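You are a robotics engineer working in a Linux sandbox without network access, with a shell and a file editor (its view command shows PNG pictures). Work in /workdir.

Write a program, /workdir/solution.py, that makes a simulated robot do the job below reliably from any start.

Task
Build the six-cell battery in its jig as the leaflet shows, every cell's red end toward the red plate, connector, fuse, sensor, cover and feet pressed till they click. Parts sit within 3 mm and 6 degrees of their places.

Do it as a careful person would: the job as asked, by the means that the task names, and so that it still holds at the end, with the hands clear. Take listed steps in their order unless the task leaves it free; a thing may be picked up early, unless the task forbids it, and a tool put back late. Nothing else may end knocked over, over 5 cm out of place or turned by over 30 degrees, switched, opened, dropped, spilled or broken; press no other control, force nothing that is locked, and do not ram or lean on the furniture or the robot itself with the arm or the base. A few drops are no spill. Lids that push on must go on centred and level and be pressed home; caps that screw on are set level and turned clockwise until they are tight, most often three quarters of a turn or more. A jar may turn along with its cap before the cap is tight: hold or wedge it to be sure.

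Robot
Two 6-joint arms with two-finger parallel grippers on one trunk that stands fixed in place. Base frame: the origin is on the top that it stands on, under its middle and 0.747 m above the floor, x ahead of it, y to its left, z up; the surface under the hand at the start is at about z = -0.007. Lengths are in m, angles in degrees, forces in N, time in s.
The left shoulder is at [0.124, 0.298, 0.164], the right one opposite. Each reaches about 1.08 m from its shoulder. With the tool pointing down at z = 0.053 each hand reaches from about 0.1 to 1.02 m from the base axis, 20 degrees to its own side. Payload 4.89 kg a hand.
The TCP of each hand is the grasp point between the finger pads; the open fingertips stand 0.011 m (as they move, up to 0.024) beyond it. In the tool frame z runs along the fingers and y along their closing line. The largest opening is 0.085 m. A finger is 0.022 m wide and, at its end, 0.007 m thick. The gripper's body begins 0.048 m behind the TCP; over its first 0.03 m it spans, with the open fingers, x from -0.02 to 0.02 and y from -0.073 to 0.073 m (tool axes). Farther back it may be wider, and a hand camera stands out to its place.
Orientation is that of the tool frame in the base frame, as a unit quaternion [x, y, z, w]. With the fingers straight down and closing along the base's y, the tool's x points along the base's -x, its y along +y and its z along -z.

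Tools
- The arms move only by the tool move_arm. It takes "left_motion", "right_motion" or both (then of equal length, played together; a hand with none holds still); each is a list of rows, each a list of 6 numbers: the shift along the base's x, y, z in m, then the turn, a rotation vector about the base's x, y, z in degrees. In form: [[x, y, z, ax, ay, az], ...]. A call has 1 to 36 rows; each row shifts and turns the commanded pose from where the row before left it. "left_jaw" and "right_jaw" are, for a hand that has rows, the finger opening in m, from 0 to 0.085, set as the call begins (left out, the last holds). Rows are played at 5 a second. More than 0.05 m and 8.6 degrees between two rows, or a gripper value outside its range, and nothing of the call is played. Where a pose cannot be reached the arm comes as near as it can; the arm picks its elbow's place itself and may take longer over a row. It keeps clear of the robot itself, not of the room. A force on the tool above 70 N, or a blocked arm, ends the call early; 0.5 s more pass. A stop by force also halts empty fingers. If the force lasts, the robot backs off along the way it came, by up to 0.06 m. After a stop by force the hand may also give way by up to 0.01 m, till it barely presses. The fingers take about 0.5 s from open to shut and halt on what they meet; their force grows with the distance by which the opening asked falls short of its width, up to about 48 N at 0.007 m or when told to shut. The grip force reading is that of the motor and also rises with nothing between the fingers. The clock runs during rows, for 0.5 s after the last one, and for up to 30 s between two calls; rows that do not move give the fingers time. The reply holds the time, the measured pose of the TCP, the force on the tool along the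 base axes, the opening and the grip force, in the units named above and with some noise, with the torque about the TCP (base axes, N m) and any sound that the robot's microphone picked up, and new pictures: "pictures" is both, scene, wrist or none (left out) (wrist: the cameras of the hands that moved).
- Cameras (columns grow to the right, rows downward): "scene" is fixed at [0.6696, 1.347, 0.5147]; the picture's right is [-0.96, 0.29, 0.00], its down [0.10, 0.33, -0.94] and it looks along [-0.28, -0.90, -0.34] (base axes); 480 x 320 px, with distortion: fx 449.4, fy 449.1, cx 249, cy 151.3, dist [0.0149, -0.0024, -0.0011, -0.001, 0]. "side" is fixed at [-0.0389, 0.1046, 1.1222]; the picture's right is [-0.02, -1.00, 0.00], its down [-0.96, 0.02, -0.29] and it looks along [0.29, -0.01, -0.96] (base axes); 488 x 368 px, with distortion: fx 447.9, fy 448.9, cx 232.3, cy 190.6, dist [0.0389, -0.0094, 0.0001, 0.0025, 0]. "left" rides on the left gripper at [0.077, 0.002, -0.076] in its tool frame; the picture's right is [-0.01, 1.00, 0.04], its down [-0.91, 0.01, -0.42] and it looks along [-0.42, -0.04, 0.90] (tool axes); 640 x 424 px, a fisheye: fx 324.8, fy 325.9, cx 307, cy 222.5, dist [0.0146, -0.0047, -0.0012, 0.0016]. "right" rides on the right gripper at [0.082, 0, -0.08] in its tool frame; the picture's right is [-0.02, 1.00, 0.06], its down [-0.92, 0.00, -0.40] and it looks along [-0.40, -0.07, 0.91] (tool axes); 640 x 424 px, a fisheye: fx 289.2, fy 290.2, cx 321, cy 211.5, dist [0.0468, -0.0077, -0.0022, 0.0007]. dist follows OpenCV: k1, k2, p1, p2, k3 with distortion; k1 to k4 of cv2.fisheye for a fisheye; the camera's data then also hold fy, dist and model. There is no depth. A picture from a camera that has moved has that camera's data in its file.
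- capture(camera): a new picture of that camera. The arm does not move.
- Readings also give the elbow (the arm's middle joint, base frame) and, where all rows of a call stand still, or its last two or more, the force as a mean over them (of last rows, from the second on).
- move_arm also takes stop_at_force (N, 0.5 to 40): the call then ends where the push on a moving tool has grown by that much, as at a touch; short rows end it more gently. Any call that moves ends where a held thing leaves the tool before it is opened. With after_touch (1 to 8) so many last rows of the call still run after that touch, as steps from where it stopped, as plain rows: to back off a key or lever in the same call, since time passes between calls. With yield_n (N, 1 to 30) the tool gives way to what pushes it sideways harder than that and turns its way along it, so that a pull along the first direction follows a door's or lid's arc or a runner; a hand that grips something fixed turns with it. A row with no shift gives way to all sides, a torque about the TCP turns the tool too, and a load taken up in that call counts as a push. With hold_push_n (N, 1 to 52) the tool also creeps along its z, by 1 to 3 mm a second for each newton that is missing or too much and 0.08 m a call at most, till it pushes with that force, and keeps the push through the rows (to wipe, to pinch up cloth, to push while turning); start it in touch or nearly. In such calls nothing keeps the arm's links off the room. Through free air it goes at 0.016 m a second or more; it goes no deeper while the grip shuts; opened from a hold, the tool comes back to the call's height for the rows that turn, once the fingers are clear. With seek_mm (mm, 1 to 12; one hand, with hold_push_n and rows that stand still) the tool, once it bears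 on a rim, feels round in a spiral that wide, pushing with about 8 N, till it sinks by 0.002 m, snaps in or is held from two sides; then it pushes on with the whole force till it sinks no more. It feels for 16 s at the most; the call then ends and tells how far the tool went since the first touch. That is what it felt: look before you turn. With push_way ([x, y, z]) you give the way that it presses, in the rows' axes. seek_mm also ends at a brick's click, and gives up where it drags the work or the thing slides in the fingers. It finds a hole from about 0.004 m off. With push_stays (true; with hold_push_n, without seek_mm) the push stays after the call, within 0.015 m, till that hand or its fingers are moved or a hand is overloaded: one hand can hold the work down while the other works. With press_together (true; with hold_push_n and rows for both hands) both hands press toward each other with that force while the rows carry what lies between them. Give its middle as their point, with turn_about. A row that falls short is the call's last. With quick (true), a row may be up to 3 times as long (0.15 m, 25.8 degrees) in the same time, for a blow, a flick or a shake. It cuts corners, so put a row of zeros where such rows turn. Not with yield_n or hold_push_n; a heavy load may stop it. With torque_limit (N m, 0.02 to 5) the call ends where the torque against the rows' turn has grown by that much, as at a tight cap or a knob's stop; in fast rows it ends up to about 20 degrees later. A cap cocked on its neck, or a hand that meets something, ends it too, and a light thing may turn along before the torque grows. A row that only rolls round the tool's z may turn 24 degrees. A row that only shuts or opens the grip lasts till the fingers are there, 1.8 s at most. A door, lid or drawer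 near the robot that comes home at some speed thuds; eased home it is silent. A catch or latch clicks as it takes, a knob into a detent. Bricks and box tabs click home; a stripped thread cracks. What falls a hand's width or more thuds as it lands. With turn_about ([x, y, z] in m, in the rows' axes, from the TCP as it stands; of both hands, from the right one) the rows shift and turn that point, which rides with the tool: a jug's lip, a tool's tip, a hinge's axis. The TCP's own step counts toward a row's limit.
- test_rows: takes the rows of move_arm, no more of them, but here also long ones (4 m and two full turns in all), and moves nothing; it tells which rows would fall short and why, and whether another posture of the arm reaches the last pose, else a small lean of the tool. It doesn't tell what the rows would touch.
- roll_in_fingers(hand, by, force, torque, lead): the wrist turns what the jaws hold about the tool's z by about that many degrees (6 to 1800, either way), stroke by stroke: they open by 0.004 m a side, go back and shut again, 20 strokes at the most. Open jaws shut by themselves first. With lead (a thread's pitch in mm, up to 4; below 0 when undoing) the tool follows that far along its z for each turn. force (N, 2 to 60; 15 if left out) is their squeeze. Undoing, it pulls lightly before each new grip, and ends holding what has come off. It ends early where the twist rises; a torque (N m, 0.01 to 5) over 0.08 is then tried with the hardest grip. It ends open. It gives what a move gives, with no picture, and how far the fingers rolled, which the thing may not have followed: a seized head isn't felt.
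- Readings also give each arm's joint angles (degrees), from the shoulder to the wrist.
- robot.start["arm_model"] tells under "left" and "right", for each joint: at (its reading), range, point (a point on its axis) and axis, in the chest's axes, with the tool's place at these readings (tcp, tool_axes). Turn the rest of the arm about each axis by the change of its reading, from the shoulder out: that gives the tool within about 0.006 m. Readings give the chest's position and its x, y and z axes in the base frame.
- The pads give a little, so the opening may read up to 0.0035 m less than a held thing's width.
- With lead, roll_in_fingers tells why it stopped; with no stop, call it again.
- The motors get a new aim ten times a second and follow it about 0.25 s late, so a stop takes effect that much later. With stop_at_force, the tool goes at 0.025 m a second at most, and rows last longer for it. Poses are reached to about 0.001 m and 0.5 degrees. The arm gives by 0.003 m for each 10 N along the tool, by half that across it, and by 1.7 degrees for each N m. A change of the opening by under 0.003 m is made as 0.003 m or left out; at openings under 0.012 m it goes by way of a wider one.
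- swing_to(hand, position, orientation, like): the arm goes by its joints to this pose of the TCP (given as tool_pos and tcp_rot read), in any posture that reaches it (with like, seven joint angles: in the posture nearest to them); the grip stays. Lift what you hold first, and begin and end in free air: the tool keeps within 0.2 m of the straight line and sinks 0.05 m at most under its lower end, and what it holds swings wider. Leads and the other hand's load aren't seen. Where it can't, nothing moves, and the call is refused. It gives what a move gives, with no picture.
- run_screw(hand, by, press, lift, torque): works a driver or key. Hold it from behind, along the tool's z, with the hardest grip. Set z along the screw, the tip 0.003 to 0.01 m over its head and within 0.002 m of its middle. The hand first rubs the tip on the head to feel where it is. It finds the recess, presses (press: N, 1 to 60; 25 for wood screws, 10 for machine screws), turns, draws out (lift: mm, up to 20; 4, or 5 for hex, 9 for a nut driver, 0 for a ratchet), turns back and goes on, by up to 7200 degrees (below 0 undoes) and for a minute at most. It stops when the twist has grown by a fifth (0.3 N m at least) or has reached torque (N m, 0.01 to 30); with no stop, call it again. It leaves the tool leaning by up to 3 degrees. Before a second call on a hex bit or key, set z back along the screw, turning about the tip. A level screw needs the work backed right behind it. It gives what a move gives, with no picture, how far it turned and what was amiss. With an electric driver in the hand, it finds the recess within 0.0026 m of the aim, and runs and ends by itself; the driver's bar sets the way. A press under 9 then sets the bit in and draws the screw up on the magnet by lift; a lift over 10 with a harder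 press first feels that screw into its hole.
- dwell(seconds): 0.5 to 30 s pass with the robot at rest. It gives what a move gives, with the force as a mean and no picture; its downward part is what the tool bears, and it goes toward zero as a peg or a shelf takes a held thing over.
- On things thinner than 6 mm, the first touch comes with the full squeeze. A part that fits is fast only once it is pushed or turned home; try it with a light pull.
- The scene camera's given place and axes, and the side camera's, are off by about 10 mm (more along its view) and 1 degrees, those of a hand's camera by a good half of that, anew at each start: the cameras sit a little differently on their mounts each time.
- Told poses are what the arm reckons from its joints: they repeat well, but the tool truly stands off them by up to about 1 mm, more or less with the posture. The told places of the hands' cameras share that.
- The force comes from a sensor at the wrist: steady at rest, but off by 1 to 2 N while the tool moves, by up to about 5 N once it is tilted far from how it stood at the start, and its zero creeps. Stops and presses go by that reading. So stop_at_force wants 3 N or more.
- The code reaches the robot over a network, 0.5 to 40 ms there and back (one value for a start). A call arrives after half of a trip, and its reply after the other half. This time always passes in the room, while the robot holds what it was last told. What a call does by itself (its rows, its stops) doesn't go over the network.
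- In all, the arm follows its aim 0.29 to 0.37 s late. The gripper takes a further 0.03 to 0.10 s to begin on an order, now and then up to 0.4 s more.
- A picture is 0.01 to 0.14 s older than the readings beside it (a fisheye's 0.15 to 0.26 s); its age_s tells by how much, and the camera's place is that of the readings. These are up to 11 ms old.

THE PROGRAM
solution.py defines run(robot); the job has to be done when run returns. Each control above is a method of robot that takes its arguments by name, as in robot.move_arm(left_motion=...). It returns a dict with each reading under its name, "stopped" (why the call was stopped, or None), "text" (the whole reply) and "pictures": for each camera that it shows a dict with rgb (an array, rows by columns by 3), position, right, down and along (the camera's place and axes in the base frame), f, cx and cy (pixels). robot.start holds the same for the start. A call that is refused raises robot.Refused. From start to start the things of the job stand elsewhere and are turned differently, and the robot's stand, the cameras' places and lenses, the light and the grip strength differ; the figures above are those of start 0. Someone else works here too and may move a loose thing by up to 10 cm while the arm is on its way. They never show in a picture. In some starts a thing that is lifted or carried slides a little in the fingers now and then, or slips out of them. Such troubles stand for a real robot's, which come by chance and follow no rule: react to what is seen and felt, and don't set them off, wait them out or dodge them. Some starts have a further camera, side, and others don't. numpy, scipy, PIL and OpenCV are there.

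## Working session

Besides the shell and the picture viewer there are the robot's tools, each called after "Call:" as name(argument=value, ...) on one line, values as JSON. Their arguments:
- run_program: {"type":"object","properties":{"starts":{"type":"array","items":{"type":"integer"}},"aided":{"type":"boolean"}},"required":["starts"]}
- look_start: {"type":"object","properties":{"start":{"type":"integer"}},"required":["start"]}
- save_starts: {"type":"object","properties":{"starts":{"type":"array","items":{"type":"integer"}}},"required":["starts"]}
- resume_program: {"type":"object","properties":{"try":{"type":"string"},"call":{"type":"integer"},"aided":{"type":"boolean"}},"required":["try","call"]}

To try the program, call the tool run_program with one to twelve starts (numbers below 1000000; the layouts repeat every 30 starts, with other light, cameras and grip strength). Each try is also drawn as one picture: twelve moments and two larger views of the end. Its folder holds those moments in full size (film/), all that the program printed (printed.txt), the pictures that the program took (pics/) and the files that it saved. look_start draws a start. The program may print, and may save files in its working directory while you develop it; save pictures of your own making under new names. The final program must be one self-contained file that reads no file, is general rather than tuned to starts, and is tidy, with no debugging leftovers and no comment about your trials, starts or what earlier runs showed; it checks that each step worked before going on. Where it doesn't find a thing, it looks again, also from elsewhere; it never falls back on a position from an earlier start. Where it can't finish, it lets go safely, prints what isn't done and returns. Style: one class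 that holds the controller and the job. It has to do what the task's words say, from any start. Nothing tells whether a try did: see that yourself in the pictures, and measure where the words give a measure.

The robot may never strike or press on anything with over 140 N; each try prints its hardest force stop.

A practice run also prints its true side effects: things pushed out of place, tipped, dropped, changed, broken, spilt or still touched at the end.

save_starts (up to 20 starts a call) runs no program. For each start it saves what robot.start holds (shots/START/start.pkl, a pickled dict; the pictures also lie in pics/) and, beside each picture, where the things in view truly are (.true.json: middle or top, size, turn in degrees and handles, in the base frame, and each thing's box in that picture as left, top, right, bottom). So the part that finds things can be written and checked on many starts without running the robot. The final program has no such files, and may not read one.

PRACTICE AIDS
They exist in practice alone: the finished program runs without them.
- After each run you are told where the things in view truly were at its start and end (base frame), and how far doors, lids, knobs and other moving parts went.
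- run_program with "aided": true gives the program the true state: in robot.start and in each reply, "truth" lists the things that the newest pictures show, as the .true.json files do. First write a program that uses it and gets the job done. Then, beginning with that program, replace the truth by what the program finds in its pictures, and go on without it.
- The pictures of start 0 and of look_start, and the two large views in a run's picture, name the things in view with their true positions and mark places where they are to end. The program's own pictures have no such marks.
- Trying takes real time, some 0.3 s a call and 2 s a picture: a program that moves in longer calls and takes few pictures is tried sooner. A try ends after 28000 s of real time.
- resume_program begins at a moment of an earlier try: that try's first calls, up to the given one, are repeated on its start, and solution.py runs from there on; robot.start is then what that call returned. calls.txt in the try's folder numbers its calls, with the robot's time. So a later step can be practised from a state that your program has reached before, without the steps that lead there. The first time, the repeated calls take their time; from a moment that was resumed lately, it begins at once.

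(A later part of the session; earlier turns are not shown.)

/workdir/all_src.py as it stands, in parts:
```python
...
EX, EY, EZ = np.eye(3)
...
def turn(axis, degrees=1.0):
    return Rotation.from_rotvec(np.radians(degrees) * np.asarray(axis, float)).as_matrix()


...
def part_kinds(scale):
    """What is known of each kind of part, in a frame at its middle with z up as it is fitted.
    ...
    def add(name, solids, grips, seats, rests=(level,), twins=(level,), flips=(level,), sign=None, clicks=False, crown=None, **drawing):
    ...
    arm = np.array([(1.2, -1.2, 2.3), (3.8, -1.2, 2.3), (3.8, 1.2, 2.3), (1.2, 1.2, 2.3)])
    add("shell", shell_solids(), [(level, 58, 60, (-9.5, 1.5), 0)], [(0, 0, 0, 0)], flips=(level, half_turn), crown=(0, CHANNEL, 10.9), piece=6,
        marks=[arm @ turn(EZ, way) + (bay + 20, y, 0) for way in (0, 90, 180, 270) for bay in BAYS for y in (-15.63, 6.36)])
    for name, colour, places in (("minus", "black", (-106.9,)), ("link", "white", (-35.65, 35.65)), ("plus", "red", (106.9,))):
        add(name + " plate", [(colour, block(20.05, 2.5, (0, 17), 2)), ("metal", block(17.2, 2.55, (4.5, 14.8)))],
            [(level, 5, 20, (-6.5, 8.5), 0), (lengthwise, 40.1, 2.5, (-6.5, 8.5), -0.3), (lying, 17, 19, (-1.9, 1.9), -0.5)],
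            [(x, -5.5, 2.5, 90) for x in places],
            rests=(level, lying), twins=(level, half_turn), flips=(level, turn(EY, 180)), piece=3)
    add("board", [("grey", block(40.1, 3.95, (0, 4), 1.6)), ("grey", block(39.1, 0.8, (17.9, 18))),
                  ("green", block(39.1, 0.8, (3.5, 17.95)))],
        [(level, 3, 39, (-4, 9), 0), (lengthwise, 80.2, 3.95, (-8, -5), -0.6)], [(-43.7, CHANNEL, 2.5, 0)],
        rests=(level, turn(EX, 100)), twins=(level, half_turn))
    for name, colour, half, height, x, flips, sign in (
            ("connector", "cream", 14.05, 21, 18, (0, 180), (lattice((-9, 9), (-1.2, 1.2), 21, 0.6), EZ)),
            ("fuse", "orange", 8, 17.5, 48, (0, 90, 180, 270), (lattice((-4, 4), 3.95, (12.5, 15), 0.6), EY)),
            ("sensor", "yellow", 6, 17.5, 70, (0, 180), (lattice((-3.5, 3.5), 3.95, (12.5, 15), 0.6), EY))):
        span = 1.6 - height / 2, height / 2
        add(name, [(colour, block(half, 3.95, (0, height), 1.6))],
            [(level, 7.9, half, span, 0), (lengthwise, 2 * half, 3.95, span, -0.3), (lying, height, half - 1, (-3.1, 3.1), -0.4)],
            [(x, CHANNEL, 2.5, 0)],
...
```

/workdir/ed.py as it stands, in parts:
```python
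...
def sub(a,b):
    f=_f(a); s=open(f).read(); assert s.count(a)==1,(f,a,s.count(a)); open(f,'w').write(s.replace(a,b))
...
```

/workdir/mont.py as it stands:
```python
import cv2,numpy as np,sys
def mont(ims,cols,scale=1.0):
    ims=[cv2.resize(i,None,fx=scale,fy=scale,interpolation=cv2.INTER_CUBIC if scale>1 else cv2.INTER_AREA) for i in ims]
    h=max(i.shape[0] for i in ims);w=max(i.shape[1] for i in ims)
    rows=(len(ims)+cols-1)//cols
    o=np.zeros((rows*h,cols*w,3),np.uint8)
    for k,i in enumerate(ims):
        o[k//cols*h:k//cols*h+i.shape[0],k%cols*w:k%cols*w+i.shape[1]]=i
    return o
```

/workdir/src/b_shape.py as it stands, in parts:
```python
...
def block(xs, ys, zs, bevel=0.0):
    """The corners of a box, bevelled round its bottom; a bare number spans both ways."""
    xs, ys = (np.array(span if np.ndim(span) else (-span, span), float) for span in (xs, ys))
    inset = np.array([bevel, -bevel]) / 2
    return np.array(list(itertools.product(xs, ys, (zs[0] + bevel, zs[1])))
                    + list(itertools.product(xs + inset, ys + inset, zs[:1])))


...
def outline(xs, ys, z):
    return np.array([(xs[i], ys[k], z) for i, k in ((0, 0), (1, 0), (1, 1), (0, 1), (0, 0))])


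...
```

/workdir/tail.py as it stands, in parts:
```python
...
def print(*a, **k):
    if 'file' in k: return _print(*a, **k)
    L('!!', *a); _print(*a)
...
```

```bash
cd /workdir && cat src/i_job.py; cat tail.py; cat mk.sh
```

```text
    # ------------------------------------------------------------ handling

    def pick(self, plan):
        """Takes a part as planned and lifts it."""
        part, hand = plan.part, plan.hand
        hover = self.hovering(part.frame @ plan.grasp, 0.015)
        wide = self.best_room(hand, hover[None])[0] > 0
        self.confirm(part, self.read(self.picture(hover, hand, WIDEST if wide else plan.opening)))
        relief, grip = widened(self.relief(part), 1), part.frame @ plan.grasp
        spare, spare_open = (headroom(relief, grip, gripper_points(opening)) for opening in (plan.width, plan.opening))
        self.move(hand, [shifted(grip, 0.022 * EZ)], plan.opening, rest=2)
        feel = spare_open + 0.002 if min(spare, spare_open) < 0.0018 else 0
        touch = self.lower(grip, 0.003, feel)
        if touch is not None:
            if touch > 0.003:
                raise RuntimeError(f"a finger landed on something beside the {part.kind.name}")
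            part.frame = shifted(part.frame, np.clip(touch + spare_open, -0.002, 0.002) * EZ)
            stretch = (tip_reach(plan.opening) - tip_reach(plan.width)) * grip[2, 2]
            grip = shifted(grip, (touch + stretch + np.clip(spare - 0.0005, 0.0002, 0.0015)) * EZ)
        if feel or touch is not None:
            self.move(hand, [grip])
        self.move(hand, jaw=plan.width - SQUEEZE, rest=3)
        if not self.holds(plan):
            raise RuntimeError(f"the fingers didn't close on the {part.kind.name}")
        planned = inverse(plan.grasp)
        self.load = altered(plan, held=shifted(planned, (inverse(self.tool(hand)) @ part.frame - planned)[:3, 3] * [1, 0, 1]))
        self.move(hand, [self.hovering(self.aim[hand], 0.015)])

    def sight_load(self, view):
        """Measures how the part sits in the fingers, where it may have slid."""
        load, view = self.load, frame_view(altered(view), self.mount[view.hand], 0)
        if not self.holds(load):
            raise RuntimeError(f"the {load.part.kind.name} has slipped out")

        def scene(values):
            return [(view, view.camera, load.part.kind.model, view.tool @ nudged(load.held, values), ())]

        play = min(4, 0.03 / np.abs(load.held[0, :3] * load.part.kind.model.half).max())
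        fits = [fit_edges(scene, (4, 0.15, 0.6, 0.3, play, 0.3), (4, 3, 2, 1.5), (x, 0, z, 0, 0, 0))
                for x, z in ((0, 0), (2.5, 0), (-2.5, 0), (5, 0), (-5, 0), (8, 0), (-8, 0), (0, 3))]
        step, support = max(fits, key=lambda fit: fit[1][0] - 0.01 * np.abs(fit[0][:3]).sum())
        load.held = nudged(load.held, step)
        return support[0]

    def sight_jig(self, view):
        """Measures the shell's place in the jig; returns the correction for where this arm reckons the jig to be."""
        host = (self.fitted("cover") + self.fitted("shell"))[:1]
        fronts = [(part.kind.model, part.frame) for part in self.parts if part.seat is not None]
        if self.load:
            fronts.append((self.load.part.kind.model, view.tool @ self.load.held))

        def unpack(values):
            return [nudged(self.jig, step) @ inverse(self.jig) for step in (values[:6], np.r_[values[6:8], 0, 0, 0, values[8]])]

        def scene(values):
            error, slide = unpack(values)
            return [(view, view.camera, self.jig_shape, error @ self.jig, fronts)] + [
                (view, view.camera, part.kind.model, error @ slide @ part.frame, [each for each in fronts if each[1] is not part.frame]) for part in host]

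        values, _ = fit_edges(scene, (1, 1, 0.5, 0.15, 0.15, 0.3, 0.3, 0.3, 0.15), (5, 3, 2, 1.5))
        error, slide = unpack(values)
        for part in self.parts:
            if part.seat is not None:
                part.frame = slide @ part.frame
        return error

    def release(self):
        self.move(self.hand, jaw=self.load.width + RELEASE, rest=2)
        self.load = None

    def set_down(self, goal):
        """Puts the held part down on the bench at a pose."""
        load = self.load
        self.sight_load(self.picture(self.hovering(goal @ inverse(load.held), 0.015)))
        touch = self.lower(goal @ inverse(load.held), 0.004, 0.002)
        if touch is not None and touch > 0.004:
            raise RuntimeError(f"something lies where the {load.part.kind.name} was to go")
        load.part.frame = goal
        self.release()
        self.move(self.hand, [self.hovering(self.aim[self.hand])], load.opening)

    def insert(self):
        """Puts the held part into its seat."""
        load, hand = self.load, self.hand
        part, kind = load.part, load.part.kind
        relief = widened(self.relief(part), 1)
        entry = -headroom(widened(relief, 4), load.goal, np.vstack([kind.model.corners, kind.model.middles]))
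        self.go(hand, self.hovering(load.goal @ inverse(load.held), 0.015))
        self.clicked = False
        for _ in range(3):
            self.move(hand, [shifted(load.goal @ inverse(load.held), (entry + 0.006) * EZ)])
            view = self.picture()
            self.sight_load(view)
            error = self.sight_jig(view)
            load.goal = error @ self.seat_pose(kind, load.seat) @ load.twin
            place = load.goal @ inverse(load.held)
            drop = max(MM - headroom(relief, inverse(error) @ place, gripper_points(load.width, load.width + RELEASE)), 0)
            self.move(hand, [shifted(place, (entry + 0.004) * EZ)])
            place = shifted(place, drop * EZ)
            touch = self.lower(place, entry + MM - drop, MM * (drop == 0), ENTRY_FORCE)
            if touch is None or touch < 0.0018 or self.seek(22 if kind.clicks else ENTRY_FORCE) - place[2, 3] < (0.005 if kind.clicks else 0.002):
                break
            self.rise(entry + 0.006 - drop - (self.aim[hand] - place)[2, 3])
        else:
            raise RuntimeError(f"the {kind.name} didn't go into its seat")
        self.rise(max((self.tool(hand) - self.aim[hand])[2, 3], 0))
        self.release()
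        self.rise(0.03)
        self.press(part, load.seat, error)

    def press(self, part, seat, error):
        """Feels whether a part is down in its seat, and presses it with the shut fingers till it is or till it clicks."""
        hand, kind = self.hand, part.kind
        part.frame = self.seat_pose(kind, seat)
        top = self.pressing_pose(kind, error @ part.frame, heading(self.aim[hand][:3, 1]) - 90)
        self.move(hand, [shifted(top, 0.024 * EZ)], 0, rest=2)
        proud, idle, force = self.lower(top, 0.008, 0.004), self.reply[hand + "_contact_force"][2], 0
        while proud is not None and -0.005 < proud < 0.011 and (proud > MM or kind.clicks and not self.clicked):
            if force > (60 if kind.clicks and not self.clicked else 30):
                break
            self.move(hand, shifted(self.aim[hand], np.outer((1, 2, 3), -EZ) * (MM if force < 20 else 0.6 * MM)))
            proud, force = (self.tool(hand) - top)[2, 3], self.reply[hand + "_contact_force"][2] - idle
        self.move(hand, [shifted(top, 0.012 * EZ), self.hovering(top, 0.015)])
        if proud is None or not -0.005 < proud < 0.002 or kind.clicks and not self.clicked:
            self.find_again(part, part.frame[:3, 3])
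            raise RuntimeError(f"the {kind.name} isn't home in its seat")
        part.seat = seat
        stamp(self.ground, kind.model, part.frame)

    @staticmethod
    def pressing_pose(kind, frame, way):
        return pose(placed(frame, kind.crown) + tip_reach(0) * EZ, turn(EZ, way) @ DOWN)

    def press_in_place(self, part, seat):
        """Presses home a part that has come to lie in a seat without being held."""
        for hand, way in itertools.product((self.hand, OTHER[self.hand]), (0, 180)):
            goal = self.hovering(self.pressing_pose(part.kind, self.seat_pose(part.kind, seat), heading(self.jig[:3, 0]) + way), 0.015)
            if self.ease(hand, goal[None], WIDEST)[0] > -1:
                return self.press(part, seat, self.sight_jig(self.picture(goal, hand, WIDEST)))
        raise RuntimeError(f"no hand reaches the {part.kind.name}")

    def hand_over(self):
        """Passes the held part to the other hand, which takes it by its faces."""
        give, take = self.load, self.load.taker
        self.sight_load(self.picture(give.goal @ give.grasp))
        grip = shifted(take.grip, (self.tool(give.hand) @ give.held - give.goal)[:3, 3])
        clear = pose(-0.04 * EZ)
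        self.go(take.hand, grip @ clear, take.opening)
        if not self.move(take.hand, [grip], stop_at_force=TOUCH_FORCE):
            self.move(take.hand, jaw=0, rest=3)
        passed = self.holds(take) and self.holds(give)
        leaves, self.load = (give, altered(take, held=inverse(take.grasp))) if passed else (take, give)
        self.move(leaves.hand, jaw=leaves.width + 0.014, rest=2)
        self.move(leaves.hand, [self.aim[leaves.hand] @ clear @ clear])
        self.hand = self.load.hand
        if not passed:
            raise RuntimeError(f"the other hand didn't get the {give.part.kind.name}")

    def recover(self):
        """Draws the hand up, puts back what it still holds, and looks for what has slipped out."""
        hand, load = self.hand, self.load
        with contextlib.suppress(RuntimeError):
            if not load:
                self.move(hand, jaw=self.opening(hand) + 0.006, rest=1)
            self.move(hand, [self.hovering(self.aim[hand], 0.015)])
            if load and self.holds(load):
                self.set_down(load.part.frame)
        if self.load:
            resting = self.settled(load.part.kind.model, self.aim[hand] @ load.held)
            with contextlib.suppress(RuntimeError):
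                if self.holds(load):
                    self.lower(resting @ inverse(load.held))
                    self.release()
                    self.move(hand, [self.hovering(self.aim[hand])])
            self.load = None
            with contextlib.suppress(RuntimeError):
                self.find_again(load.part, resting[:3, 3])

    # ------------------------------------------------------------ the job

    def advance(self, part, stages=(0, 1, 2)):
        """Makes one move with a loose part, or with a neighbour that hems it in."""
        name = part.kind.name
        if name != "cell" or self.failed or self.in_the_way():
            self.examine(part)
        if 0 in stages and self.seat_under(part) is not None:
            return self.press_in_place(part, self.seat_under(part))
        plan = self.plan(part, part.frame, stages)
        if not plan:
            neighbours = [other for other in self.loose_within(part.frame, part.kind.model.half + 0.025) if other is not part]
            if not neighbours or 0 not in stages:
                raise RuntimeError(f"there is no way to take the {name}")
            return self.advance(neighbours[self.chance.integers(len(neighbours))], (1, 2))
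        self.failed.append((plan.hand, part.frame @ plan.grasp))
        self.pick(plan)
        self.failed.pop()
        if plan.taker:
            self.hand_over()
        return self.set_down(plan.goal) if plan.seat is None else self.insert()

    def loose_within(self, frame, half):
        return [part for part in self.parts if part.seat is None and box_gap(placed(part.frame, part.kind.model.points), frame, half).min() < 0]

    def in_the_way(self):
        """The loose parts that lie where the battery is built, or the fingers go beside it."""
        return self.loose_within(self.jig, self.kinds["shell"].model.half + (0.008, 0.018, 0.03))

    def fit(self, name):
        """Fits all parts of a kind, after clearing the jig of others."""
        kind, self.failed = self.kinds[name], []
        for _ in range(14 + 4 * len(kind.seats)):
            if not self.free_seats(kind):
                return
            try:
                strays = sorted(self.in_the_way(), key=lambda part: part.kind is kind)
                part = strays[0] if strays else self.fetch(name)
                self.advance(part, (0, 1, 2) if part.kind is kind else (1, 2))
            except RuntimeError as trouble:
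                print(f"{name}: {trouble}")
                self.recover()
        if self.free_seats(kind):
            raise RuntimeError(f"the {name} couldn't be fitted")

    def build(self):
        """Does the job step by step, draws the hands away, and tells what is left undone."""
        names = [name for step in STEPS for name in step]
        try:
            self.get_bearings()
            while names:
                self.fit(names[0])
                names.pop(0)
        except (RuntimeError, self.robot.Refused) as trouble:
            print(f"Stopping: {trouble}")
        with contextlib.suppress(RuntimeError, self.robot.Refused):
            self.recover()
            self.rise(0.08)
        print("Not fitted: " + ", ".join(names) if names else "The battery is built.")


def run(robot):
    BatteryBuilder(robot).build()


# ---- development tail
import pickle, time, traceback, sys, glob
np.set_printoptions(precision=1, suppress=True, linewidth=200)
_LOG = open('log.txt', 'w'); _T0 = time.time(); _S = Record(n=0, t=0.0, views=0, truth={}, B=None)
import re
def L(*a): print('%d %.0fs' % (_S.n, _S.t), re.sub(r'\.(?=[ \]])', '', re.sub(r'\s+', ' ', ' '.join(map(str, a)))).replace('[ ', '[').replace(' ]', ']'), file=_LOG, flush=True)
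_print = print
def print(*a, **k):
    if 'file' in k: return _print(*a, **k)
    L('!!', *a); _print(*a)
class Spy:
    def __init__(s, r): s.r = r; s.start = r.start; s.Refused = r.Refused
    def __getattr__(s, name):
        def call(*a, **k):
            r = getattr(s.r, name)(*a, **k); _S.n += 1; _S.t = r.get('time', _S.t)
            if r.get('truth') and r.get('pictures'): _S.truth = r['truth']
            if name == 'test_rows':
                if 'fall short' in r['text']: L('  test', r['text'][:260])
            else:
                h = 'left' if 'left_motion' in k else 'right'
                why = str(r['stopped'] or '').replace('the force on the tool changed by as much as was asked', 'TOUCH').split('; the commanded')[0].split('hand): ')[-1]
                extra = {x: r[x] for x in r if not x.startswith(('left', 'right', 'chest', 'stop')) and x not in ('text', 'time', 'pictures', 'truth', 'head pan, tilt') and r[x]}
                if extra or why not in ('', 'TOUCH') or 'hold_push_n' in k or (h + '_jaw' in k and not np.any(k[h + '_motion'])) or np.linalg.norm(r[h + '_contact_force']) > 8:
                    L('    ', h[0], ' '.join('%s %g' % (x[-6:], round(v, 4)) for x, v in k.items() if isinstance(v, (int, float))), np.array(r[h + '_tool_pos']) * 1000, 'F', np.array(r[h + '_contact_force']).round(), 'open %.1f/%.0f' % (r[h + '_opening'] * 1000, r[h + '_grasp_force']), why, extra or '')
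            return r
        return call
def _true(name, frame):
    c = [t for t in _S.truth if name in t['name']]
    if not c: return ''
    t = min(c, key=lambda t: np.linalg.norm(frame[:3, 3] - t['centre']))
    return 'est-true %s yaw %.0f tilt %s' % ((frame[:3, 3] - t['centre']) * 1000, wrapped(heading(frame[:3, 0]) - t['yaw']), t['tilt'])
def _d(a, b): return np.r_[(b - a)[:3, 3] * 1000, turn_between(a, b)]
def _wrap(name):
    def deco(f):
        old = getattr(BatteryBuilder, name); setattr(BatteryBuilder, name, lambda B, *a, **k: f(B, lambda: old(B, *a, **k), *a)); return f
    return deco
def _state(B):
    d = {k: v for k, v in vars(B).items() if k not in ('robot', 'reply') + _BIG}
    d['parts'] = [altered(p, kind=p.kind.name, views=[]) for p in B.parts]
    if B.load: d['load'] = altered(B.load, part=[p is B.load.part for p in B.parts].index(True))
    return d
_BIG = ('ground', 'paint', 'fussy', 'surface', 'rays', 'kinds', 'jig_shape')
@_wrap('picture')
def _(B, f, *a):
    v = f(); _S.views += 1; fr = sys._getframe(); names = []
    while fr: names.append(fr.f_code.co_name); fr = fr.f_back
    tag = [n for n in names if hasattr(BatteryBuilder, n) and n not in ('picture', 'look')][0]
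    w = altered(v, png=cv2.imencode('.png', v.image.astype(np.uint8))[1], tag=tag, n=_S.n, truth=_S.truth, state=_state(B)); del w.image, w.lit, w.clear
    with open('views.bin', 'ab') as o: pickle.dump(w, o)
    return v
@_wrap('get_bearings')
def _(B, f):
    f(); import zlib; open('big.bin', 'wb').write(zlib.compress(pickle.dumps({k: getattr(B, k) for k in _BIG[:5]}), 1))
    L('scale %.4f level %.1f' % (B.scale, B.level * 1000), 'jig', B.jig[:3, 3] * 1000, '%.1f' % heading(B.jig[:3, 0]), 'offset', B.offset['left'] * 1000)
@_wrap('take_stock')
def _(B, f, *a):
    n = len(B.parts); f(); L('stock', '; '.join('%s %s %.2f' % (p.kind.name[:5], (p.frame[:2, 3] * 1000).astype(int), p.share) for p in B.parts[n:]), 'MISSING', [k for k in B.kinds if B.missing(k)])
@_wrap('advance')
def _(B, f, part, *a):
    pickle.dump(_state(B), open('state_%d.pkl' % _S.n, 'wb')); L('==', part.kind.name, part.frame[:3, 3] * 1000, 'wall %.0f' % (time.time() - _T0)); return f()
@_wrap('examine')
def _(B, f, part, *a):
    f(); L('  examined up', part.frame[2, :3], _true(part.kind.name, part.frame))
@_wrap('confirm')
def _(B, f, part, *a):
    o = part.frame; f(); L('  confirmed', _d(o, part.frame), _true(part.kind.name, part.frame))
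@_wrap('pick')
def _(B, f, p):
    L('  plan', p.hand, 'seat', p.seat, 'w %.0f/%.0f' % (p.width * 1000, p.opening * 1000), 'tilt %.0f>%.0f' % tuple(np.degrees(np.arccos(-min(1, max(-1, (x @ p.grasp)[2, 2])))) for x in (p.part.frame, p.goal)), 'tip', placed(p.grasp, tip_reach(p.width) * EZ) * 1000, p.goal[:3, 3] * 1000); return f()
@_wrap('sight_load')
def _(B, f, v, *a):
    o = B.load.held; r = f(); L('  load', _d(o, B.load.held), 'sup', r and round(r, 2), _true(B.load.part.kind.name, v.tool @ B.load.held)); return r
@_wrap('sight_jig')
def _(B, f, *a):
    r = f(); s = B.fitted('shell'); L('  jig', _d(B.jig, r @ B.jig), 'shell', _d(B.jig, s[0].frame)[[0, 1, 5]] if s else ''); return r
@_wrap('lower')
def _(B, f, goal, *a):
    r = f(); L('  lower', r if r is None else '%.1f' % (r * 1000), 'err', _d(goal, B.tool(B.hand))[:3]); return r
def run(robot):
    B = _S.B = BatteryBuilder(Spy(robot))
    if RESUME:
        import zlib, shutil
        d = glob.glob('/workdir/runs/%s*' % RESUME[0])[0]; _S.n = RESUME[1]; shutil.copy(d + '/big.bin', '.')
        vars(B).update(pickle.load(open(d + '/state_%d.pkl' % RESUME[1], 'rb'))); vars(B).update(pickle.loads(zlib.decompress(open(d + '/big.bin', 'rb').read())))
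        B.kinds, B.jig_shape = part_kinds(B.scale), jig_model(B.scale)
        for p in B.parts: p.kind = B.kinds[p.kind]
        B.get_bearings = lambda: None
    try: (globals().get('probe') or BatteryBuilder.build)(B)
    except Exception as e: L('EXC', repr(e), [(f.name, f.lineno) for f in traceback.extract_tb(e.__traceback__) if f.name not in ('_', '<lambda>')]); _print('EXC', repr(e))
    T = robot.capture(camera='scene').get('truth') or []; T = T + [t for t in _S.truth if all(np.linalg.norm(np.subtract(t['centre'], u['centre'])) > .003 for u in T)]
    sh = [t for t in T if 'shell' in t['name']]
    if sh and hasattr(B, 'kinds'):
        F = pose(sh[0]['centre'], turn(EZ, sh[0]['yaw'])); out = ['shell %s' % _d(shifted(B.jig, B.kinds['shell'].model.half[2] * EZ), F)[[0, 1, 2, 5]]]
        for n, k in list(B.kinds.items())[1:]:
            for t in [t for t in T if n in t['name']]:
                p = placed(inverse(F), t['centre']); d = min((p - s[:3, 3] for s in k.seats), key=np.linalg.norm)
                out.append('%s %s y%.0f t%s' % (n[:5], d * 1000, wrapped(t['yaw'] - sh[0]['yaw']), t['tilt']))
        L('FINAL', '; '.join(out))
    L('done wall %.0f cpu %.0f' % (time.time() - _T0, time.process_time()))
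#!/bin/bash
# mk.sh [try call [probe.py]] : dev solution (src + tail); mk.sh final : plain
cd /workdir
if [ "$1" = final ]; then cat src/*.py > solution.py; else
R=None; [ -n "$1" ] && [ "$1" != - ] && R="('$1', $2)"
(cat src/*.py; echo "RESUME = $R"; cat tail.py $3) > solution.py; fi
python -m py_compile solution.py && wc -l solution.py
```

```bash
cd /workdir && for f in ed.py rv.py cs.py mkcases.py t_ex.py mkload.py t_load.py par.sh rep.sh lg.sh vw.py; do echo "#### $f"; cat $f; done; ls cases runs | head -80; df -h /workdir | tail -1; free -m
```

```text
#### ed.py
import glob
def _f(a):
    c=[f for f in sorted(glob.glob('/workdir/src/*.py'))+['/workdir/tail.py'] if a in open(f).read()]; assert len(c)==1,(a,c); return c[0]
def sub(a,b):
    f=_f(a); s=open(f).read(); assert s.count(a)==1,(f,a,s.count(a)); open(f,'w').write(s.replace(a,b))
def put(new,old=None):
    """replace the function/method with the name of new's first def (or old) by new"""
    import re
    new=new.strip('\n')+'\n'; m=re.search(r'^( *)def (\w+)\(',new,re.M); ind=m.group(1); head='\n'+ind+'def '+(old or m.group(2))+'('
    c=[f for f in sorted(glob.glob('/workdir/src/*.py')) if head in open(f).read()]; assert len(c)==1,(head,c)
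    s=open(c[0]).read(); i=s.index(head)+1; L=s[i:].split('\n'); k=1
    while k<len(L) and (not L[k].strip() or L[k].startswith(ind+' ')): k+=1
    while not L[k-1].strip(): k-=1
    open(c[0],'w').write(s[:i]+new+'\n'.join(L[k:]))
#### rv.py
"""replay helpers for runs with views.bin"""
from dev import *
import zlib
def rdir(run): return sorted(glob.glob('/workdir/runs/%s*'%run))[0]
def rviews(run):
    out=[]
    with open(rdir(run)+'/views.bin','rb') as f:
        while True:
            try: out.append(pickle.load(f))
            except EOFError: return out
_K={}
def builder(run,v):
    B=BatteryBuilder.__new__(BatteryBuilder); st=pickle.loads(pickle.dumps(v.state if hasattr(v,'state') else v)); vars(B).update(st)
    if run not in _K: _K.clear(); _K[run]=dict(pickle.loads(zlib.decompress(open(rdir(run)+'/big.bin','rb').read())),kinds=part_kinds(B.scale),jig_shape=jig_model(B.scale))
    vars(B).update(_K[run])
    for p in B.parts: p.kind=B.kinds[p.kind]
    if B.load: B.load.part=B.parts[B.load.part]
    return B
def tnear(v,name,p):
    c=[t for t in v.truth if name in t['name']]
    return min(c,key=lambda t:np.linalg.norm(p-np.array(t['centre']))) if c else None
def sheet(ims,cols,name):
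    h=max(i.shape[0] for i in ims); w=max(i.shape[1] for i in ims); ims=[np.pad(i,((0,h-i.shape[0]+2),(0,w-i.shape[1]+2),(0,0))) for i in ims]
    ims+=[ims[0]*0]*(-len(ims)%cols); cv2.imwrite('/workdir/v/%s.png'%name,np.vstack([np.hstack(ims[k:k+cols]) for k in range(0,len(ims),cols)]))
#### cs.py
from rv import *
def cases(names,rs=None):
    for f in sorted(glob.glob('/workdir/cases/*.pkl')):
        r=os.path.basename(f)[:-4]
        if rs and r not in rs: continue
        for name,w,t,i in pickle.load(open(f,'rb')):
            if any(n in name for n in names):
                B=builder(r,w[0]); yield r,B,B.parts[i],[B.read(wake(v)) for v in w],t
def tframe(t):
    """candidate true frames"""
    R=turn(EZ,t['yaw']+90*('plate' in t['name']))
    return [pose(t['centre'],R@turn(a,s*t['tilt'])) for a in (EX,EY) for s in (1,-1)]
#### mkcases.py
"""cases/<run>.pkl : list of (name, state, views(png), truth, part index) for examine; DS starts get a pseudo run dir"""
from ev import *
import t_find
for r in runs(*sys.argv[1:]) if sys.argv[1]!='DS' else []:
    out=[]; seen=set()
    for r,name,w,i in events(['examine'],[''],[r]):
        p=w[0].state['parts'][i]; c=[t for t in (tnear(v,name,p.frame[:3,3]) for v in w[::-1]) if t and np.linalg.norm(t['centre']-p.frame[:3,3])<.02]
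        t=c[0] if c else None
        key=(name,tuple(np.round(np.array(t['centre'])/.004)),t['tilt']//30) if t else (name,tuple(np.round(p.frame[:2,3]/.02)))
        if len(w)>1 and key not in seen: seen.add(key); out.append((name,w,t,i))
    pickle.dump(out,open('cases/%s.pkl'%r,'wb')); print(r,len(out))
if sys.argv[1]=='DS':
  for s in DS:
    B,w,vs,T=t_find.setup(s); B.take_stock(w); d='runs/000_start%d'%s; os.makedirs(d,exist_ok=True); big=('ground','paint','fussy','surface','rays')
    open(d+'/big.bin','wb').write(zlib.compress(pickle.dumps({k:getattr(B,k) for k in big}),1)); open(d+'/log.txt','w')
    st={k:v for k,v in vars(B).items() if k not in big+('robot','reply','kinds','jig_shape')}; st['parts']=[altered(p,kind=p.kind.name) for p in B.parts]
    G={}; out=[]
    for k,v in enumerate(vs):
        if isinstance(v.tag,tuple): v.n=k; v.state=st; G.setdefault(v.tag,[]).append(v)
    for tag,g in G.items():
        name=t_find.short(tag[0]); c=[(np.linalg.norm(p.frame[:3,3]-tag[1]),i) for i,p in enumerate(B.parts) if p.kind.name==name]
        if len(g)>1 and c and min(c)[0]<.02:
            t=tnear(g[0],name,np.array(tag[1])); out.append((name,g,t if t and np.linalg.norm(np.subtract(t['centre'],tag[1]))<.02 else None,min(c)[1]))
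    pickle.dump(out,open('cases/000_start%d.pkl'%s,'wb')); print(s,len(out),flush=True)
#### t_ex.py
"""t_ex.py half names... ; prints cases where examine is off"""
from cs import *
half=int(sys.argv[1]); names=os.environ.get('N','').split(',')
rs=[os.path.basename(f)[:-4] for f in sorted(glob.glob('cases/*.pkl'))][half::2]; res={}; n=0; t0=time.time(); sh={}
for r,B,p,w,t in cases(names,rs):
    it=itertools.cycle(w); B.look=lambda *a:next(it); B.read=lambda v:v; B.find_again=lambda *a:0; n+=1; name=p.kind.name
    if p.seat is not None: continue
    try: B.examine(p)
    except RuntimeError as e: print(r,w[0].n,name,'LOST',t and t['tilt']); continue
    res[r,w[0].n]=p.frame
    if t:
        d=(p.frame[:3,3]-t['centre'])*1000; tilt=np.degrees(np.arccos(np.clip(p.frame[2,2],-1,1))); yaw=wrapped(heading(p.frame[:3,0])-t['yaw']-90*('plate' in name))
        bad=np.linalg.norm(d)>2.2 or name!='cell' and abs(tilt-t['tilt'])>7 or name!='foot' and abs(p.frame[2,0])<.7 and min(abs(yaw),999 if name in('cell','shell','cover') else 180-abs(yaw))>6
        if bad: print(r,w[0].n,name,'d',d.round(1),'tilt %.0f true %d yaw %.0f'%(tilt,t['tilt'],yaw),'up',p.frame[2,:3].round(1))
pickle.dump(res,open('cases/res%d.bin'%half,'wb')); print(999,n,'cases %.0fs'%(time.time()-t0))
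#### mkload.py
from ev import *
for r in runs(*sys.argv[1:]):
    out=[]
    for v in rviews(r):
        l=v.state['load']
        if l and v.tag in('insert','set_down','hand_over','sight_load','offer'):
            name=v.state['parts'][l.part].kind; t=tnear(v,name,(v.tool@l.held)[:3,3])
            if t and np.linalg.norm(t['centre']-(v.tool@l.held)[:3,3])<.025: out.append((name,v,t))
    pickle.dump(out,open('cases/%s.load'%r,'wb')); print(r,len(out),end='; ')
#### t_load.py
from rv import *
half=int(sys.argv[1]); names=os.environ.get('N','').split(','); errs={}; t0=time.time()
for f in sorted(glob.glob('cases/*.load'))[half::2]:
    r=os.path.basename(f)[:-5]
    for name,v,t in pickle.load(open(f,'rb')):
        if not any(n in name for n in names): continue
        B=builder(r,v); wake(v); B.holds=lambda p:True; h0=B.load.held; out=[]
        true=placed(inverse(v.tool),np.array(t['centre']))
        for dx in (0,-.005,.005):
            B.load.held=shifted(h0,(true[0]-h0[0,3]+dx)*EX); B.sight_load(v); out.append((B.load.held[:3,3]-true)*1000)
        out=np.array(out); errs.setdefault(name,[]).append(np.abs(out[:,0]))
        if np.abs(out[:,0]).max()>2: print(r,v.n,v.tag,name,'x err',out[:,0].round(1),'z',out[0,2].round(1),'tilt',t['tilt'])
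print(999,'%.0fs'%(time.time()-t0),{n[:5]:'%d/%d'%((np.array(e)>2).sum(),np.size(e)) for n,e in errs.items()})
#### par.sh
#!/bin/bash
# usage: par.sh script.py args...  (splits args over 2 procs)
export OMP_NUM_THREADS=1 OPENBLAS_NUM_THREADS=1 OPENCV_FOR_THREADS_NUM=1
f=$1; shift; a=(); b=(); i=0
for x in "$@"; do if ((i++%2)); then b+=($x); else a+=($x); fi; done
(python $f "${a[@]}" 2>&1 & python $f "${b[@]}" 2>&1; wait) | sort -s -n -k1,1
#### rep.sh
#!/bin/bash
# rep.sh RUN : short report of each start of a run
cd /workdir; for d in runs/$1_*; do python - $d <<'P'
import sys,re
t=open(sys.argv[1]+'/log.txt').read(); f=re.search('FINAL (.*)',t); bad=[]
for e in (f.group(1).split('; ') if f else []):
    v=[float(x) for x in re.search(r'\[(.*?)\]',e).group(1).split()]; y=re.search(r' y(-?\d+) t(\d+)',e); yaw,tilt=(int(y.group(1)),int(y.group(2))) if y else (0,0); n=e[:4]
    if max(map(abs,v))>2 or (n!='foot' and min(abs(yaw),999 if n in('cell','cove') else 180-abs(yaw))>4) or (n!='cell' and tilt>4): bad.append(e if max(map(abs,v))<30 else n)
print(sys.argv[1][5:],t.strip().split('\n')[-1],'snaps',t.count("'snap'"),'seeks',t.count('eek_mm'),'picks',t.count(' plan '),'BAD:' if bad else 'ok','; '.join(bad[:5]))
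P
done
#### lg.sh
#!/bin/bash
# lg.sh run from to : log lines between call numbers (press lines squeezed)
python - "$@" <<'P'
import sys,re,glob
a,b=int(sys.argv[2]),int(sys.argv[3]); out=[]; pr=False
for l in open(glob.glob('/workdir/runs/%s*'%sys.argv[1])[0]+'/log.txt'):
    w=l.split()
    if not a<=int(w[0])<=b: continue
    m=re.match(r'\d+ \d+s +[lr] \[(\S+) (\S+) (\S+)\] F \[(\S+) (\S+) (\S+)\] open \S+ *$',l)
    if m:
        t='%s@%s(%s,%s)'%(m[6],m[3],m[4],m[5])
        if pr: out[-1]+=' '+t
        else: out.append(w[0]+' '+t)
        pr=True; continue
    pr=False
    if '-q' in sys.argv and ('_jaw' in l or 'confirmed' in l or ' jig ' in l): continue
    out.append((w[0]+' '+' '.join(w[2:])).replace('it sank and bears again, or is held from two sides','SANK').replace('tool went since the first touch','went')[:200])
print('\n'.join(out))
P
#### vw.py
"""vw.py run n1 n2 ... : crops round the shell (or -a whole pictures) of views with those call numbers"""
from rv import *
args=[a for a in sys.argv[2:] if not a.startswith('-')]
V=[v for v in rviews(sys.argv[1]) if any((int(a.split(':')[0])<=v.n<=int(a.split(':')[-1])) for a in args)]
ims=[]
for v in V:
    B=builder(sys.argv[1],v); wake(v)
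    if '-a' in sys.argv: a=gam(v.image[:,:,::-1],.7).copy()
    else:
        P=project(v,placed(B.jig,CORNERS*[.12,.04,.02]+[0,0,.02])); lo=np.clip(P.min(0),0,[640,424]).astype(int); hi=np.clip(P.max(0),0,[640,424]).astype(int)
        a=gam(v.image[lo[1]:hi[1],lo[0]:hi[0],::-1],.7); k=min(640/a.shape[1],480/a.shape[0]); a=cv2.resize(a,None,fx=k,fy=k,interpolation=cv2.INTER_CUBIC)
    cv2.putText(a,'%d %s'%(v.n,v.tag),(3,14),0,.5,(0,255,255)); ims.append(a)
sheet(ims,2 if len(ims)<5 else 3,'x')
cases:
000_start30.pkl
000_start31.pkl
000_start32.pkl
000_start33.pkl
000_start34.pkl
000_start35.pkl
000_start36.pkl
000_start37.pkl
000_start38.pkl
000_start40.pkl
000_start41.pkl
013_start30.load
013_start30.pkl
013_start32.load
013_start32.pkl
013_start35.load
013_start35.pkl
015_start32.load
015_start32.pkl
015_start33.load
015_start33.pkl
015_start34.load
015_start34.pkl
015_start35.load
015_start35.pkl
015_start36.load
015_start36.pkl
015_start44.load
015_start44.pkl
015_start48.load
015_start48.pkl
015_start51.load
015_start51.pkl
faces.bin
res0.bin
res1.bin

runs:
000_start30
000_start31
000_start32
000_start33
000_start34
000_start35
000_start36
000_start37
000_start38
000_start40
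000_start41
003_start0
004_start0
005_start0
006_start0
007_start1
007_start14
007_start7
008_start2
008_start3
008_start4
009_start30
009_start31
010_start32
010_start33
010_start34
010_start35
010_start36
010_start37
010_start38
010_start40
010_start41
011_start30
011_start32
011_start35
012_start30
012_start32
012_start35
013_start30
013_start32
013_start35
/dev/vda        252G  4.6G   77G   6% /
               total        used        free      shared  buff/cache   available
Mem:            3983         358        3225          13         627        3625
Swap:              0           0           0
```

```bash
cd /workdir && cat dev.py ev.py; ls runs | tail -22; ./rep.sh 015
```

```text
import glob,pickle,sys,time,os
open('/workdir/all_src.py','w').write(''.join(open(f).read() for f in sorted(glob.glob('/workdir/src/*.py'))))
from all_src import *
from mont import mont
from truth import truth
np.set_printoptions(precision=2,suppress=True,linewidth=170)
def gam(a,g=0.6): return (255*(np.clip(a,0,255)/255.)**g).astype(np.uint8)
def oldviews(run):
    CAL=np.load('cal0.npy'); out=[]
    for tag,h,r in pickle.load(open(f'runs/{run}/log.pkl','rb')):
        p=r['pictures'][h]; told=pose(p['position'],Rotation.from_matrix(np.stack([p['right'],p['down'],p['along']],1)).as_matrix())
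        v=Record(hand=h,tag=tag,told=told,camera=told@nudged(pose(),CAL[0 if h=='right' else 1][11:]),image=p['rgb'].astype(np.float32),focal=np.array([p['f'],p['fy']]),centre=np.array([p['cx'],p['cy']]),distortion=p['dist'])
        v.lit=np.ones((424,640),np.float32); v.clear=v.lit.copy()
        if h+'_tool_pos' in r:
            v.tool=pose(r[h+'_tool_pos'],Rotation.from_quat(r[h+'_tcp_rot']).as_matrix()); v.opening=r[h+'_opening']
            for _,c in gripper_solids(v.opening): blank_out(v,placed(v.tool,c*MM))
        out.append(v)
    return out
def draw(v,items,size=400,g=.7,pad=12,masked=True,centre=None):
    P=np.vstack([project(v,placed(f,m.corners)) for m,f in (items if centre is None else [centre])]); lo,hi=P.min(0)-pad,P.max(0)+pad
    k=size/(hi-lo).max(); wh=np.maximum(((hi-lo)*k).astype(int),8)
    a=cv2.warpAffine(gam(v.image[:,:,::-1],g),np.array([[k,0,-lo[0]*k],[0,k,-lo[1]*k]]),(int(wh[0]),int(wh[1])),flags=cv2.INTER_CUBIC)
    for m,f in items:
        mid,sp=edges_in_sight(v,v.camera,m,f)
        for p,q in zip((project(v,placed(f,mid-sp*.22))-lo)*k*16,(project(v,placed(f,mid+sp*.22))-lo)*k*16):
            cv2.line(a,tuple(map(int,p)),tuple(map(int,q)),(255,0,255),1,cv2.LINE_AA,4)
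    return a
def grid(v,F,z,cx,cy,w,h,res,S=.9411,g=.6,plane='xy'):
    ax,ay={'xy':(0,1),'xz':(0,2),'yz':(1,2)}[plane]; az=3-ax-ay
    X,Y=np.meshgrid(cx+(np.arange(int(w/res))-(int(w/res)-1)/2)*res,cy-(np.arange(int(h/res))-(int(h/res)-1)/2)*res)
    P=np.zeros(X.shape+(3,)); P[...,ax]=X; P[...,ay]=Y; P[...,az]=z
    a=gam(sample(v.image,project(v,placed(F,P*S*MM)),cv2.INTER_CUBIC)[:,:,::-1],g).copy(); st=5 if res<.2 else 10
    for t in range(int(np.ceil((cx-w/2)/st))*st,int(cx+w/2),st):
        u=int(round((t-cx)/res+(a.shape[1]-1)/2)); cv2.line(a,(u,0),(u,8),(0,255,255))
        if t%(2*st)==0: cv2.putText(a,str(t),(u-10,20),0,.35,(0,255,255))
    for t in range(int(np.ceil((cy-h/2)/st))*st,int(cy+h/2),st):
        u=int(round(-(t-cy)/res+(a.shape[0]-1)/2)); cv2.line(a,(0,u),(8,u),(0,255,255)); cv2.putText(a,str(t),(10,u+4),0,.35,(0,255,255))
    return a
def fitdims(groups,make,d0,frames,wins=(4,3,2,2),sp=1.0,pspread=(5,5,5,5,5,5)):
    """groups: list of view lists, each with its own pose; make(dims)->model. Dim slopes from rebuilt models."""
    d=np.array(d0,float); frames=list(frames)
    for w in wins:
        m=make(d); ms=[make(d+e*1e-4) for e in np.eye(len(d))]; A=[];R=[];W=[]
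        for gi,(vs,F) in enumerate(zip(groups,frames)):
            for v in vs:
                mid,spn=edges_in_sight(v,v.camera,m,F); pl,st,off=measure_edges(v,v.camera,placed(F,mid),spn@F[:3,:3].T,w)
                f=lambda F,mid: dot(unit(placed(inverse(v.camera)@F,mid)),pl)*v.focal[0]
                r=f(F,mid); J=np.zeros((len(r),len(d)+6*len(frames)))
                for k,m2 in enumerate(ms):
                    D=np.linalg.norm(mid[:,None]-m2.middles,axis=2); J[:,k]=np.where(D.min(1)<1e-6,(f(F,m2.middles[D.argmin(1)])-r)/1e-4,0)
                for k in range(6): J[:,len(d)+6*gi+k]=(f(nudged(F,np.eye(6)[k]*.01),mid)-r)/.01
                A.append(J);R.append(r);W.append(st)
        A=np.vstack(A);R=np.concatenate(R);W=np.concatenate(W); x=np.zeros(A.shape[1]); pr=np.r_[np.ones(len(d))/np.array(sp)**2,np.tile(1/np.array(pspread,float)**2,len(frames))]
        for s in (1,.5,.25,.2):
            ww=W/(1+((R+A@x)/(s*w))**2); x=-np.linalg.solve(A.T@(A*ww[:,None])+np.diag(pr),A.T@(ww*R))
        d+=x[:len(d)]; frames=[nudged(F,x[len(d)+6*i:][:6]) for i,F in enumerate(frames)]
    print('mad',1.48*np.median(np.abs((R+A@x)[W>.5])),'dims',d)
    return d,frames
SCALES=[.9411,1.0353,.964,.9341,1.0653,.9982,.9893,1.0653,1.046,1.0224,.9982,.9862,.9995,.924,1.0782,1.003,1.0617,1.0653,.9706,.9862,.9862,.9507,1.0782,.9965,.9965,1.0484,.9341,1.0417,.9965,1.0288]
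def wake(v):
    if not hasattr(v,'image'):
        v.image=cv2.imdecode(v.png,1).astype(np.float32); frame_view(v,inverse(v.told)@v.camera)
    return v
def data(s):
    return pickle.load(open(sorted(glob.glob(f'/workdir/runs/*_start{s}/views.pkl'))[0],'rb'))
DS=(30,31,32,33,34,35,36,37,38,40,41)
def cdata(s):
    """calibrated views; returns jigs per hand, scale, views"""
    m,j,k=pickle.load(open('/workdir/cal3.pkl','rb'))[s]; vs=data(s)[1]
    for v in vs: v.camera=v.told@m[v.hand]
    return j,k,vs
def crop(v,p,r,size=200,g=.8):
    """pinhole view of a ball of radius r round p, upright"""
    z=unit(p-v.camera[:3,3]); x=unit(np.cross(z,EZ)); y=np.cross(z,x); a=np.linspace(-r,r,size)
    return gam(sample(wake(v).image,project(v,p+a[None,:,None]*x+a[:,None,None]*y),cv2.INTER_CUBIC)[:,:,::-1],g).copy()
def closeups(s,name):
    j,k,vs=cdata(s); G={}
    for v in vs:
        if v.tag[0]==name or (len(v.tag)==2 and name in v.tag[0]): G.setdefault(v.tag,[]).append(v)
    return [(min([t for t in w[0].truth if t['name']==tag[0]] or [dict(centre=tag[1],tilt=-1,yaw=0,name=tag[0])],key=lambda t:np.linalg.norm(np.subtract(t['centre'],tag[1]))),w) for tag,w in G.items()]
def groups(name,axes,ok=lambda t:True,starts=DS):
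    G=[];F=[]
    for s in starts:
        for t,w in closeups(s,name):
            if len(w)==2 and ok(t): G.append([wake(v) for v in w]); F.append(scaled(pose(t['centre'],turn(EZ,t['yaw'])@axes),SCALES[s%30]))
    return G,F
def prefit(G,F,m,wins=(6,4,3,2),rot=1.,alts=(np.eye(3),)):
    out=[];S=[]
    for w,f in zip(G,F):
        r=[(fit_edges(lambda p:[(v,v.camera,m,nudged(f@pose(axes=a),p),()) for v in w],[2,2,2,rot,rot,2],wins),a) for a in alts]
        (p,s),a=max(r,key=lambda x:x[0][1].mean()); out.append(nudged(f@pose(axes=a),p)); S.append(s.mean())
    return out,np.array(S)
def mosaic(vs,J,xs,ys,z,power=30):
    X,Y=np.meshgrid(xs,ys); acc=0;W=1e-30
    for v in vs:
        P=placed(J[v.hand],np.stack([X,Y,0*X+z],-1)); uv=project(wake(v),P); d=P-v.camera[:3,3]
        w=np.abs(unit(d)[...,2])**power*sample(v.clear,uv)/dot(d,d)**2; acc=acc+w[...,None]*sample(v.image,uv); W=W+w
    return acc/W[...,None]
"""events from runs: events(tag, name, runs) yields (run, name, views, truth entry, part index)"""
from rv import *
import re
def runs(*pre): return [os.path.basename(os.path.dirname(d)) for p in pre for d in sorted(glob.glob('/workdir/runs/%s*/big.bin'%p))]
def events(tags,names,rs):
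    for r in rs:
        heads=[(int(m[1]),m[2],np.array(m[3].split(),float)/1000) for m in re.finditer(r'^(\d+) \d+s == ([a-z ]+) \[(.*?)\]',open(rdir(r)+'/log.txt').read(),re.M)]
        if not any(n in h[1] for h in heads for n in names): continue
        V=rviews(r)
        for k,(n0,name,spot) in enumerate(heads):
            n1=heads[k+1][0] if k+1<len(heads) else 1e9
            if not any(n in name for n in names): continue
            w=[v for v in V if n0<v.n<=n1 and v.tag in tags]
            if w:
                c=[(np.linalg.norm(p.frame[:3,3]-spot),i) for i,p in enumerate(w[0].state['parts']) if p.kind==name]
                if c: yield r,name,w,min(c)[1]
011_start30
011_start32
011_start35
012_start30
012_start32
012_start35
013_start30
013_start32
013_start35
014_start32
015_start32
015_start33
015_start34
015_start35
015_start36
015_start42
015_start43
015_start44
015_start47
015_start48
015_start49
015_start51
015_start32 600 837s done wall 931 cpu 127 snaps 1 seeks 2 picks 31 BAD: fuse; cell; cell; cell; cell
015_start33 1038 1283s done wall 1373 cpu 135 snaps 0 seeks 2 picks 16 BAD: conne [-0.2 0.5 0.7] y-180 t180; fuse; sens; cell; cell
015_start34 867 1290s done wall 1309 cpu 198 snaps 0 seeks 3 picks 18 BAD: shel; conn; conn; fuse; sens
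015_start35 904 1211s done wall 1309 cpu 116 snaps 6 seeks 10 picks 25 ok 
015_start36 2082 2596s done wall 2987 cpu 208 snaps 3 seeks 22 picks 36 BAD: minu; link; link [-0.5 -0.1 0.5] y0 t6; cell [-6.3 1.3 0.7] y0 t22; cell [-0.2 -4.2 9.7] y11 t23
015_start42 56 81s  l ft_jaw 0.085 [275.1 -93.5 117.8] F [-0 1 -0] open 85.3/0 {'head pan, tilt': [-3.7, 65.0]} snaps 0 seeks 0 picks 0 ok 
015_start43  snaps 0 seeks 0 picks 0 ok 
015_start44 731 1132s done wall 1266 cpu 256 snaps 0 seeks 0 picks 10 BAD: link; link; plus; boar; conn
015_start47 56 81s  l ft_jaw 0.085 [337.6 -110.1 115.8] F [-1 0 -2] open 85.3/0 {'head pan, tilt': [-16.7, 68.1]} snaps 0 seeks 0 picks 0 ok 
015_start48 956 1428s done wall 1408 cpu 221 snaps 3 seeks 3 picks 28 BAD: cell; cell; cell; cell; cell
015_start49  snaps 0 seeks 0 picks 0 ok 
015_start51 601 883s done wall 1007 cpu 123 snaps 2 seeks 4 picks 14 BAD: sens; cell; cell; cell; cell
```

View /workdir/start0/pics/000_side.png

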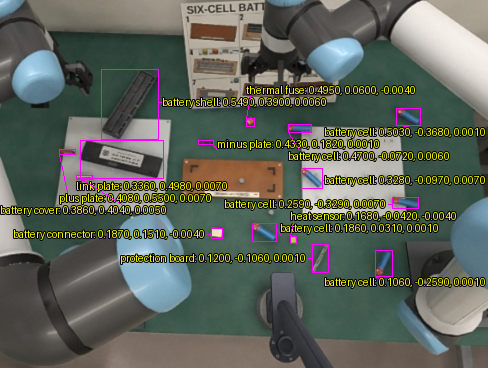

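```bash
cd /workdir && cp -r src old/src_ctx6_start && python - <<'P'
from ed import *
sub('''    add("board", [("grey", block(40.1, 3.95, (0, 4), 1.6)), ("grey", block(39.1, 0.8, (17.9, 18))),
                  ("green", block(39.1, 0.8, (3.5, 17.95)))],
''','''    faces = lying, half_turn @ lying
    chips = block((8, 18), (8.4, 15.1), (0, 2.18)), block((-32.06, -26.15), (9.2, 14), (0, 2.18))
    pads = [outline((x - 1.37, x + 1.37), (13.83, 17.8), 0.86) for x in (-14.83, -9.83, -4.83, 23.29, 28.29, 33.29)]
    add("board", [("metal", block(40.15, 3.95, (0, 5.42), 1.6)), ("metal", block(38.96, 0.81, (17.9, 18)))]
        + [("black", chip @ face.T) for chip in chips for face in faces] + [("green", block(38.96, 0.81, (5.41, 17.95)))],
''')
sub('''        rests=(level, turn(EX, 100)), twins=(level, half_turn))''','''        rests=(level, turn(EX, 100)), twins=(level, half_turn), marks=pads, faces=faces)''')
P
python - <<'P'
from dev import *
k=part_kinds(1.0)['board']; m=k.model; print(len(m.middles), len(m.points), m.tones.mean(), m.half*1000)
z=m.middles[:,2]*1000+9; print(np.unique(z.round(1),return_counts=True))
P
N=board ./par.sh t_ex.py 0 1
```

```text
416 120 0.45 [40.15  3.95  9.  ]
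(array([-0. ,  0.8,  1.6,  3.5,  5.4,  7.5,  8.4,  9.2, 10.1, 11.6, 11.7, 13.4, 13.8, 14. , 15.1, 15.8, 15.9, 17.8, 17.9, 18. ]), array([44,  4, 44,  4, 86,  4, 10,  8,  4,  4,  4,  4, 12,  8, 10, 24,  4, 12, 42, 84]))
000_start35 24 board d [ 4.4 -1.   0.3] tilt 0 true 0 yaw -0 up [-0. -0.  1.]
000_start34 42 board d [ 0.4 -0.4 -3.1] tilt 4 true 8 yaw -1 up [-0.1  0.   1. ]
013_start35 226 board d [-1.2  0.9 -1.8] tilt 100 true 0 yaw 0 up [ 0.   1.  -0.2]
015_start34 275 board d [ 2.4  0.6 -5.5] tilt 95 true 8 yaw 176 up [ 0.   1.  -0.1]
015_start34 378 board LOST None
015_start34 421 board LOST None
015_start36 273 board LOST None
015_start36 284 board d [-1.2 -2.1  0.5] tilt 100 true 100 yaw 0 up [ 0.   1.  -0.2]
999 11 cases 74s
999 14 cases 76s
```

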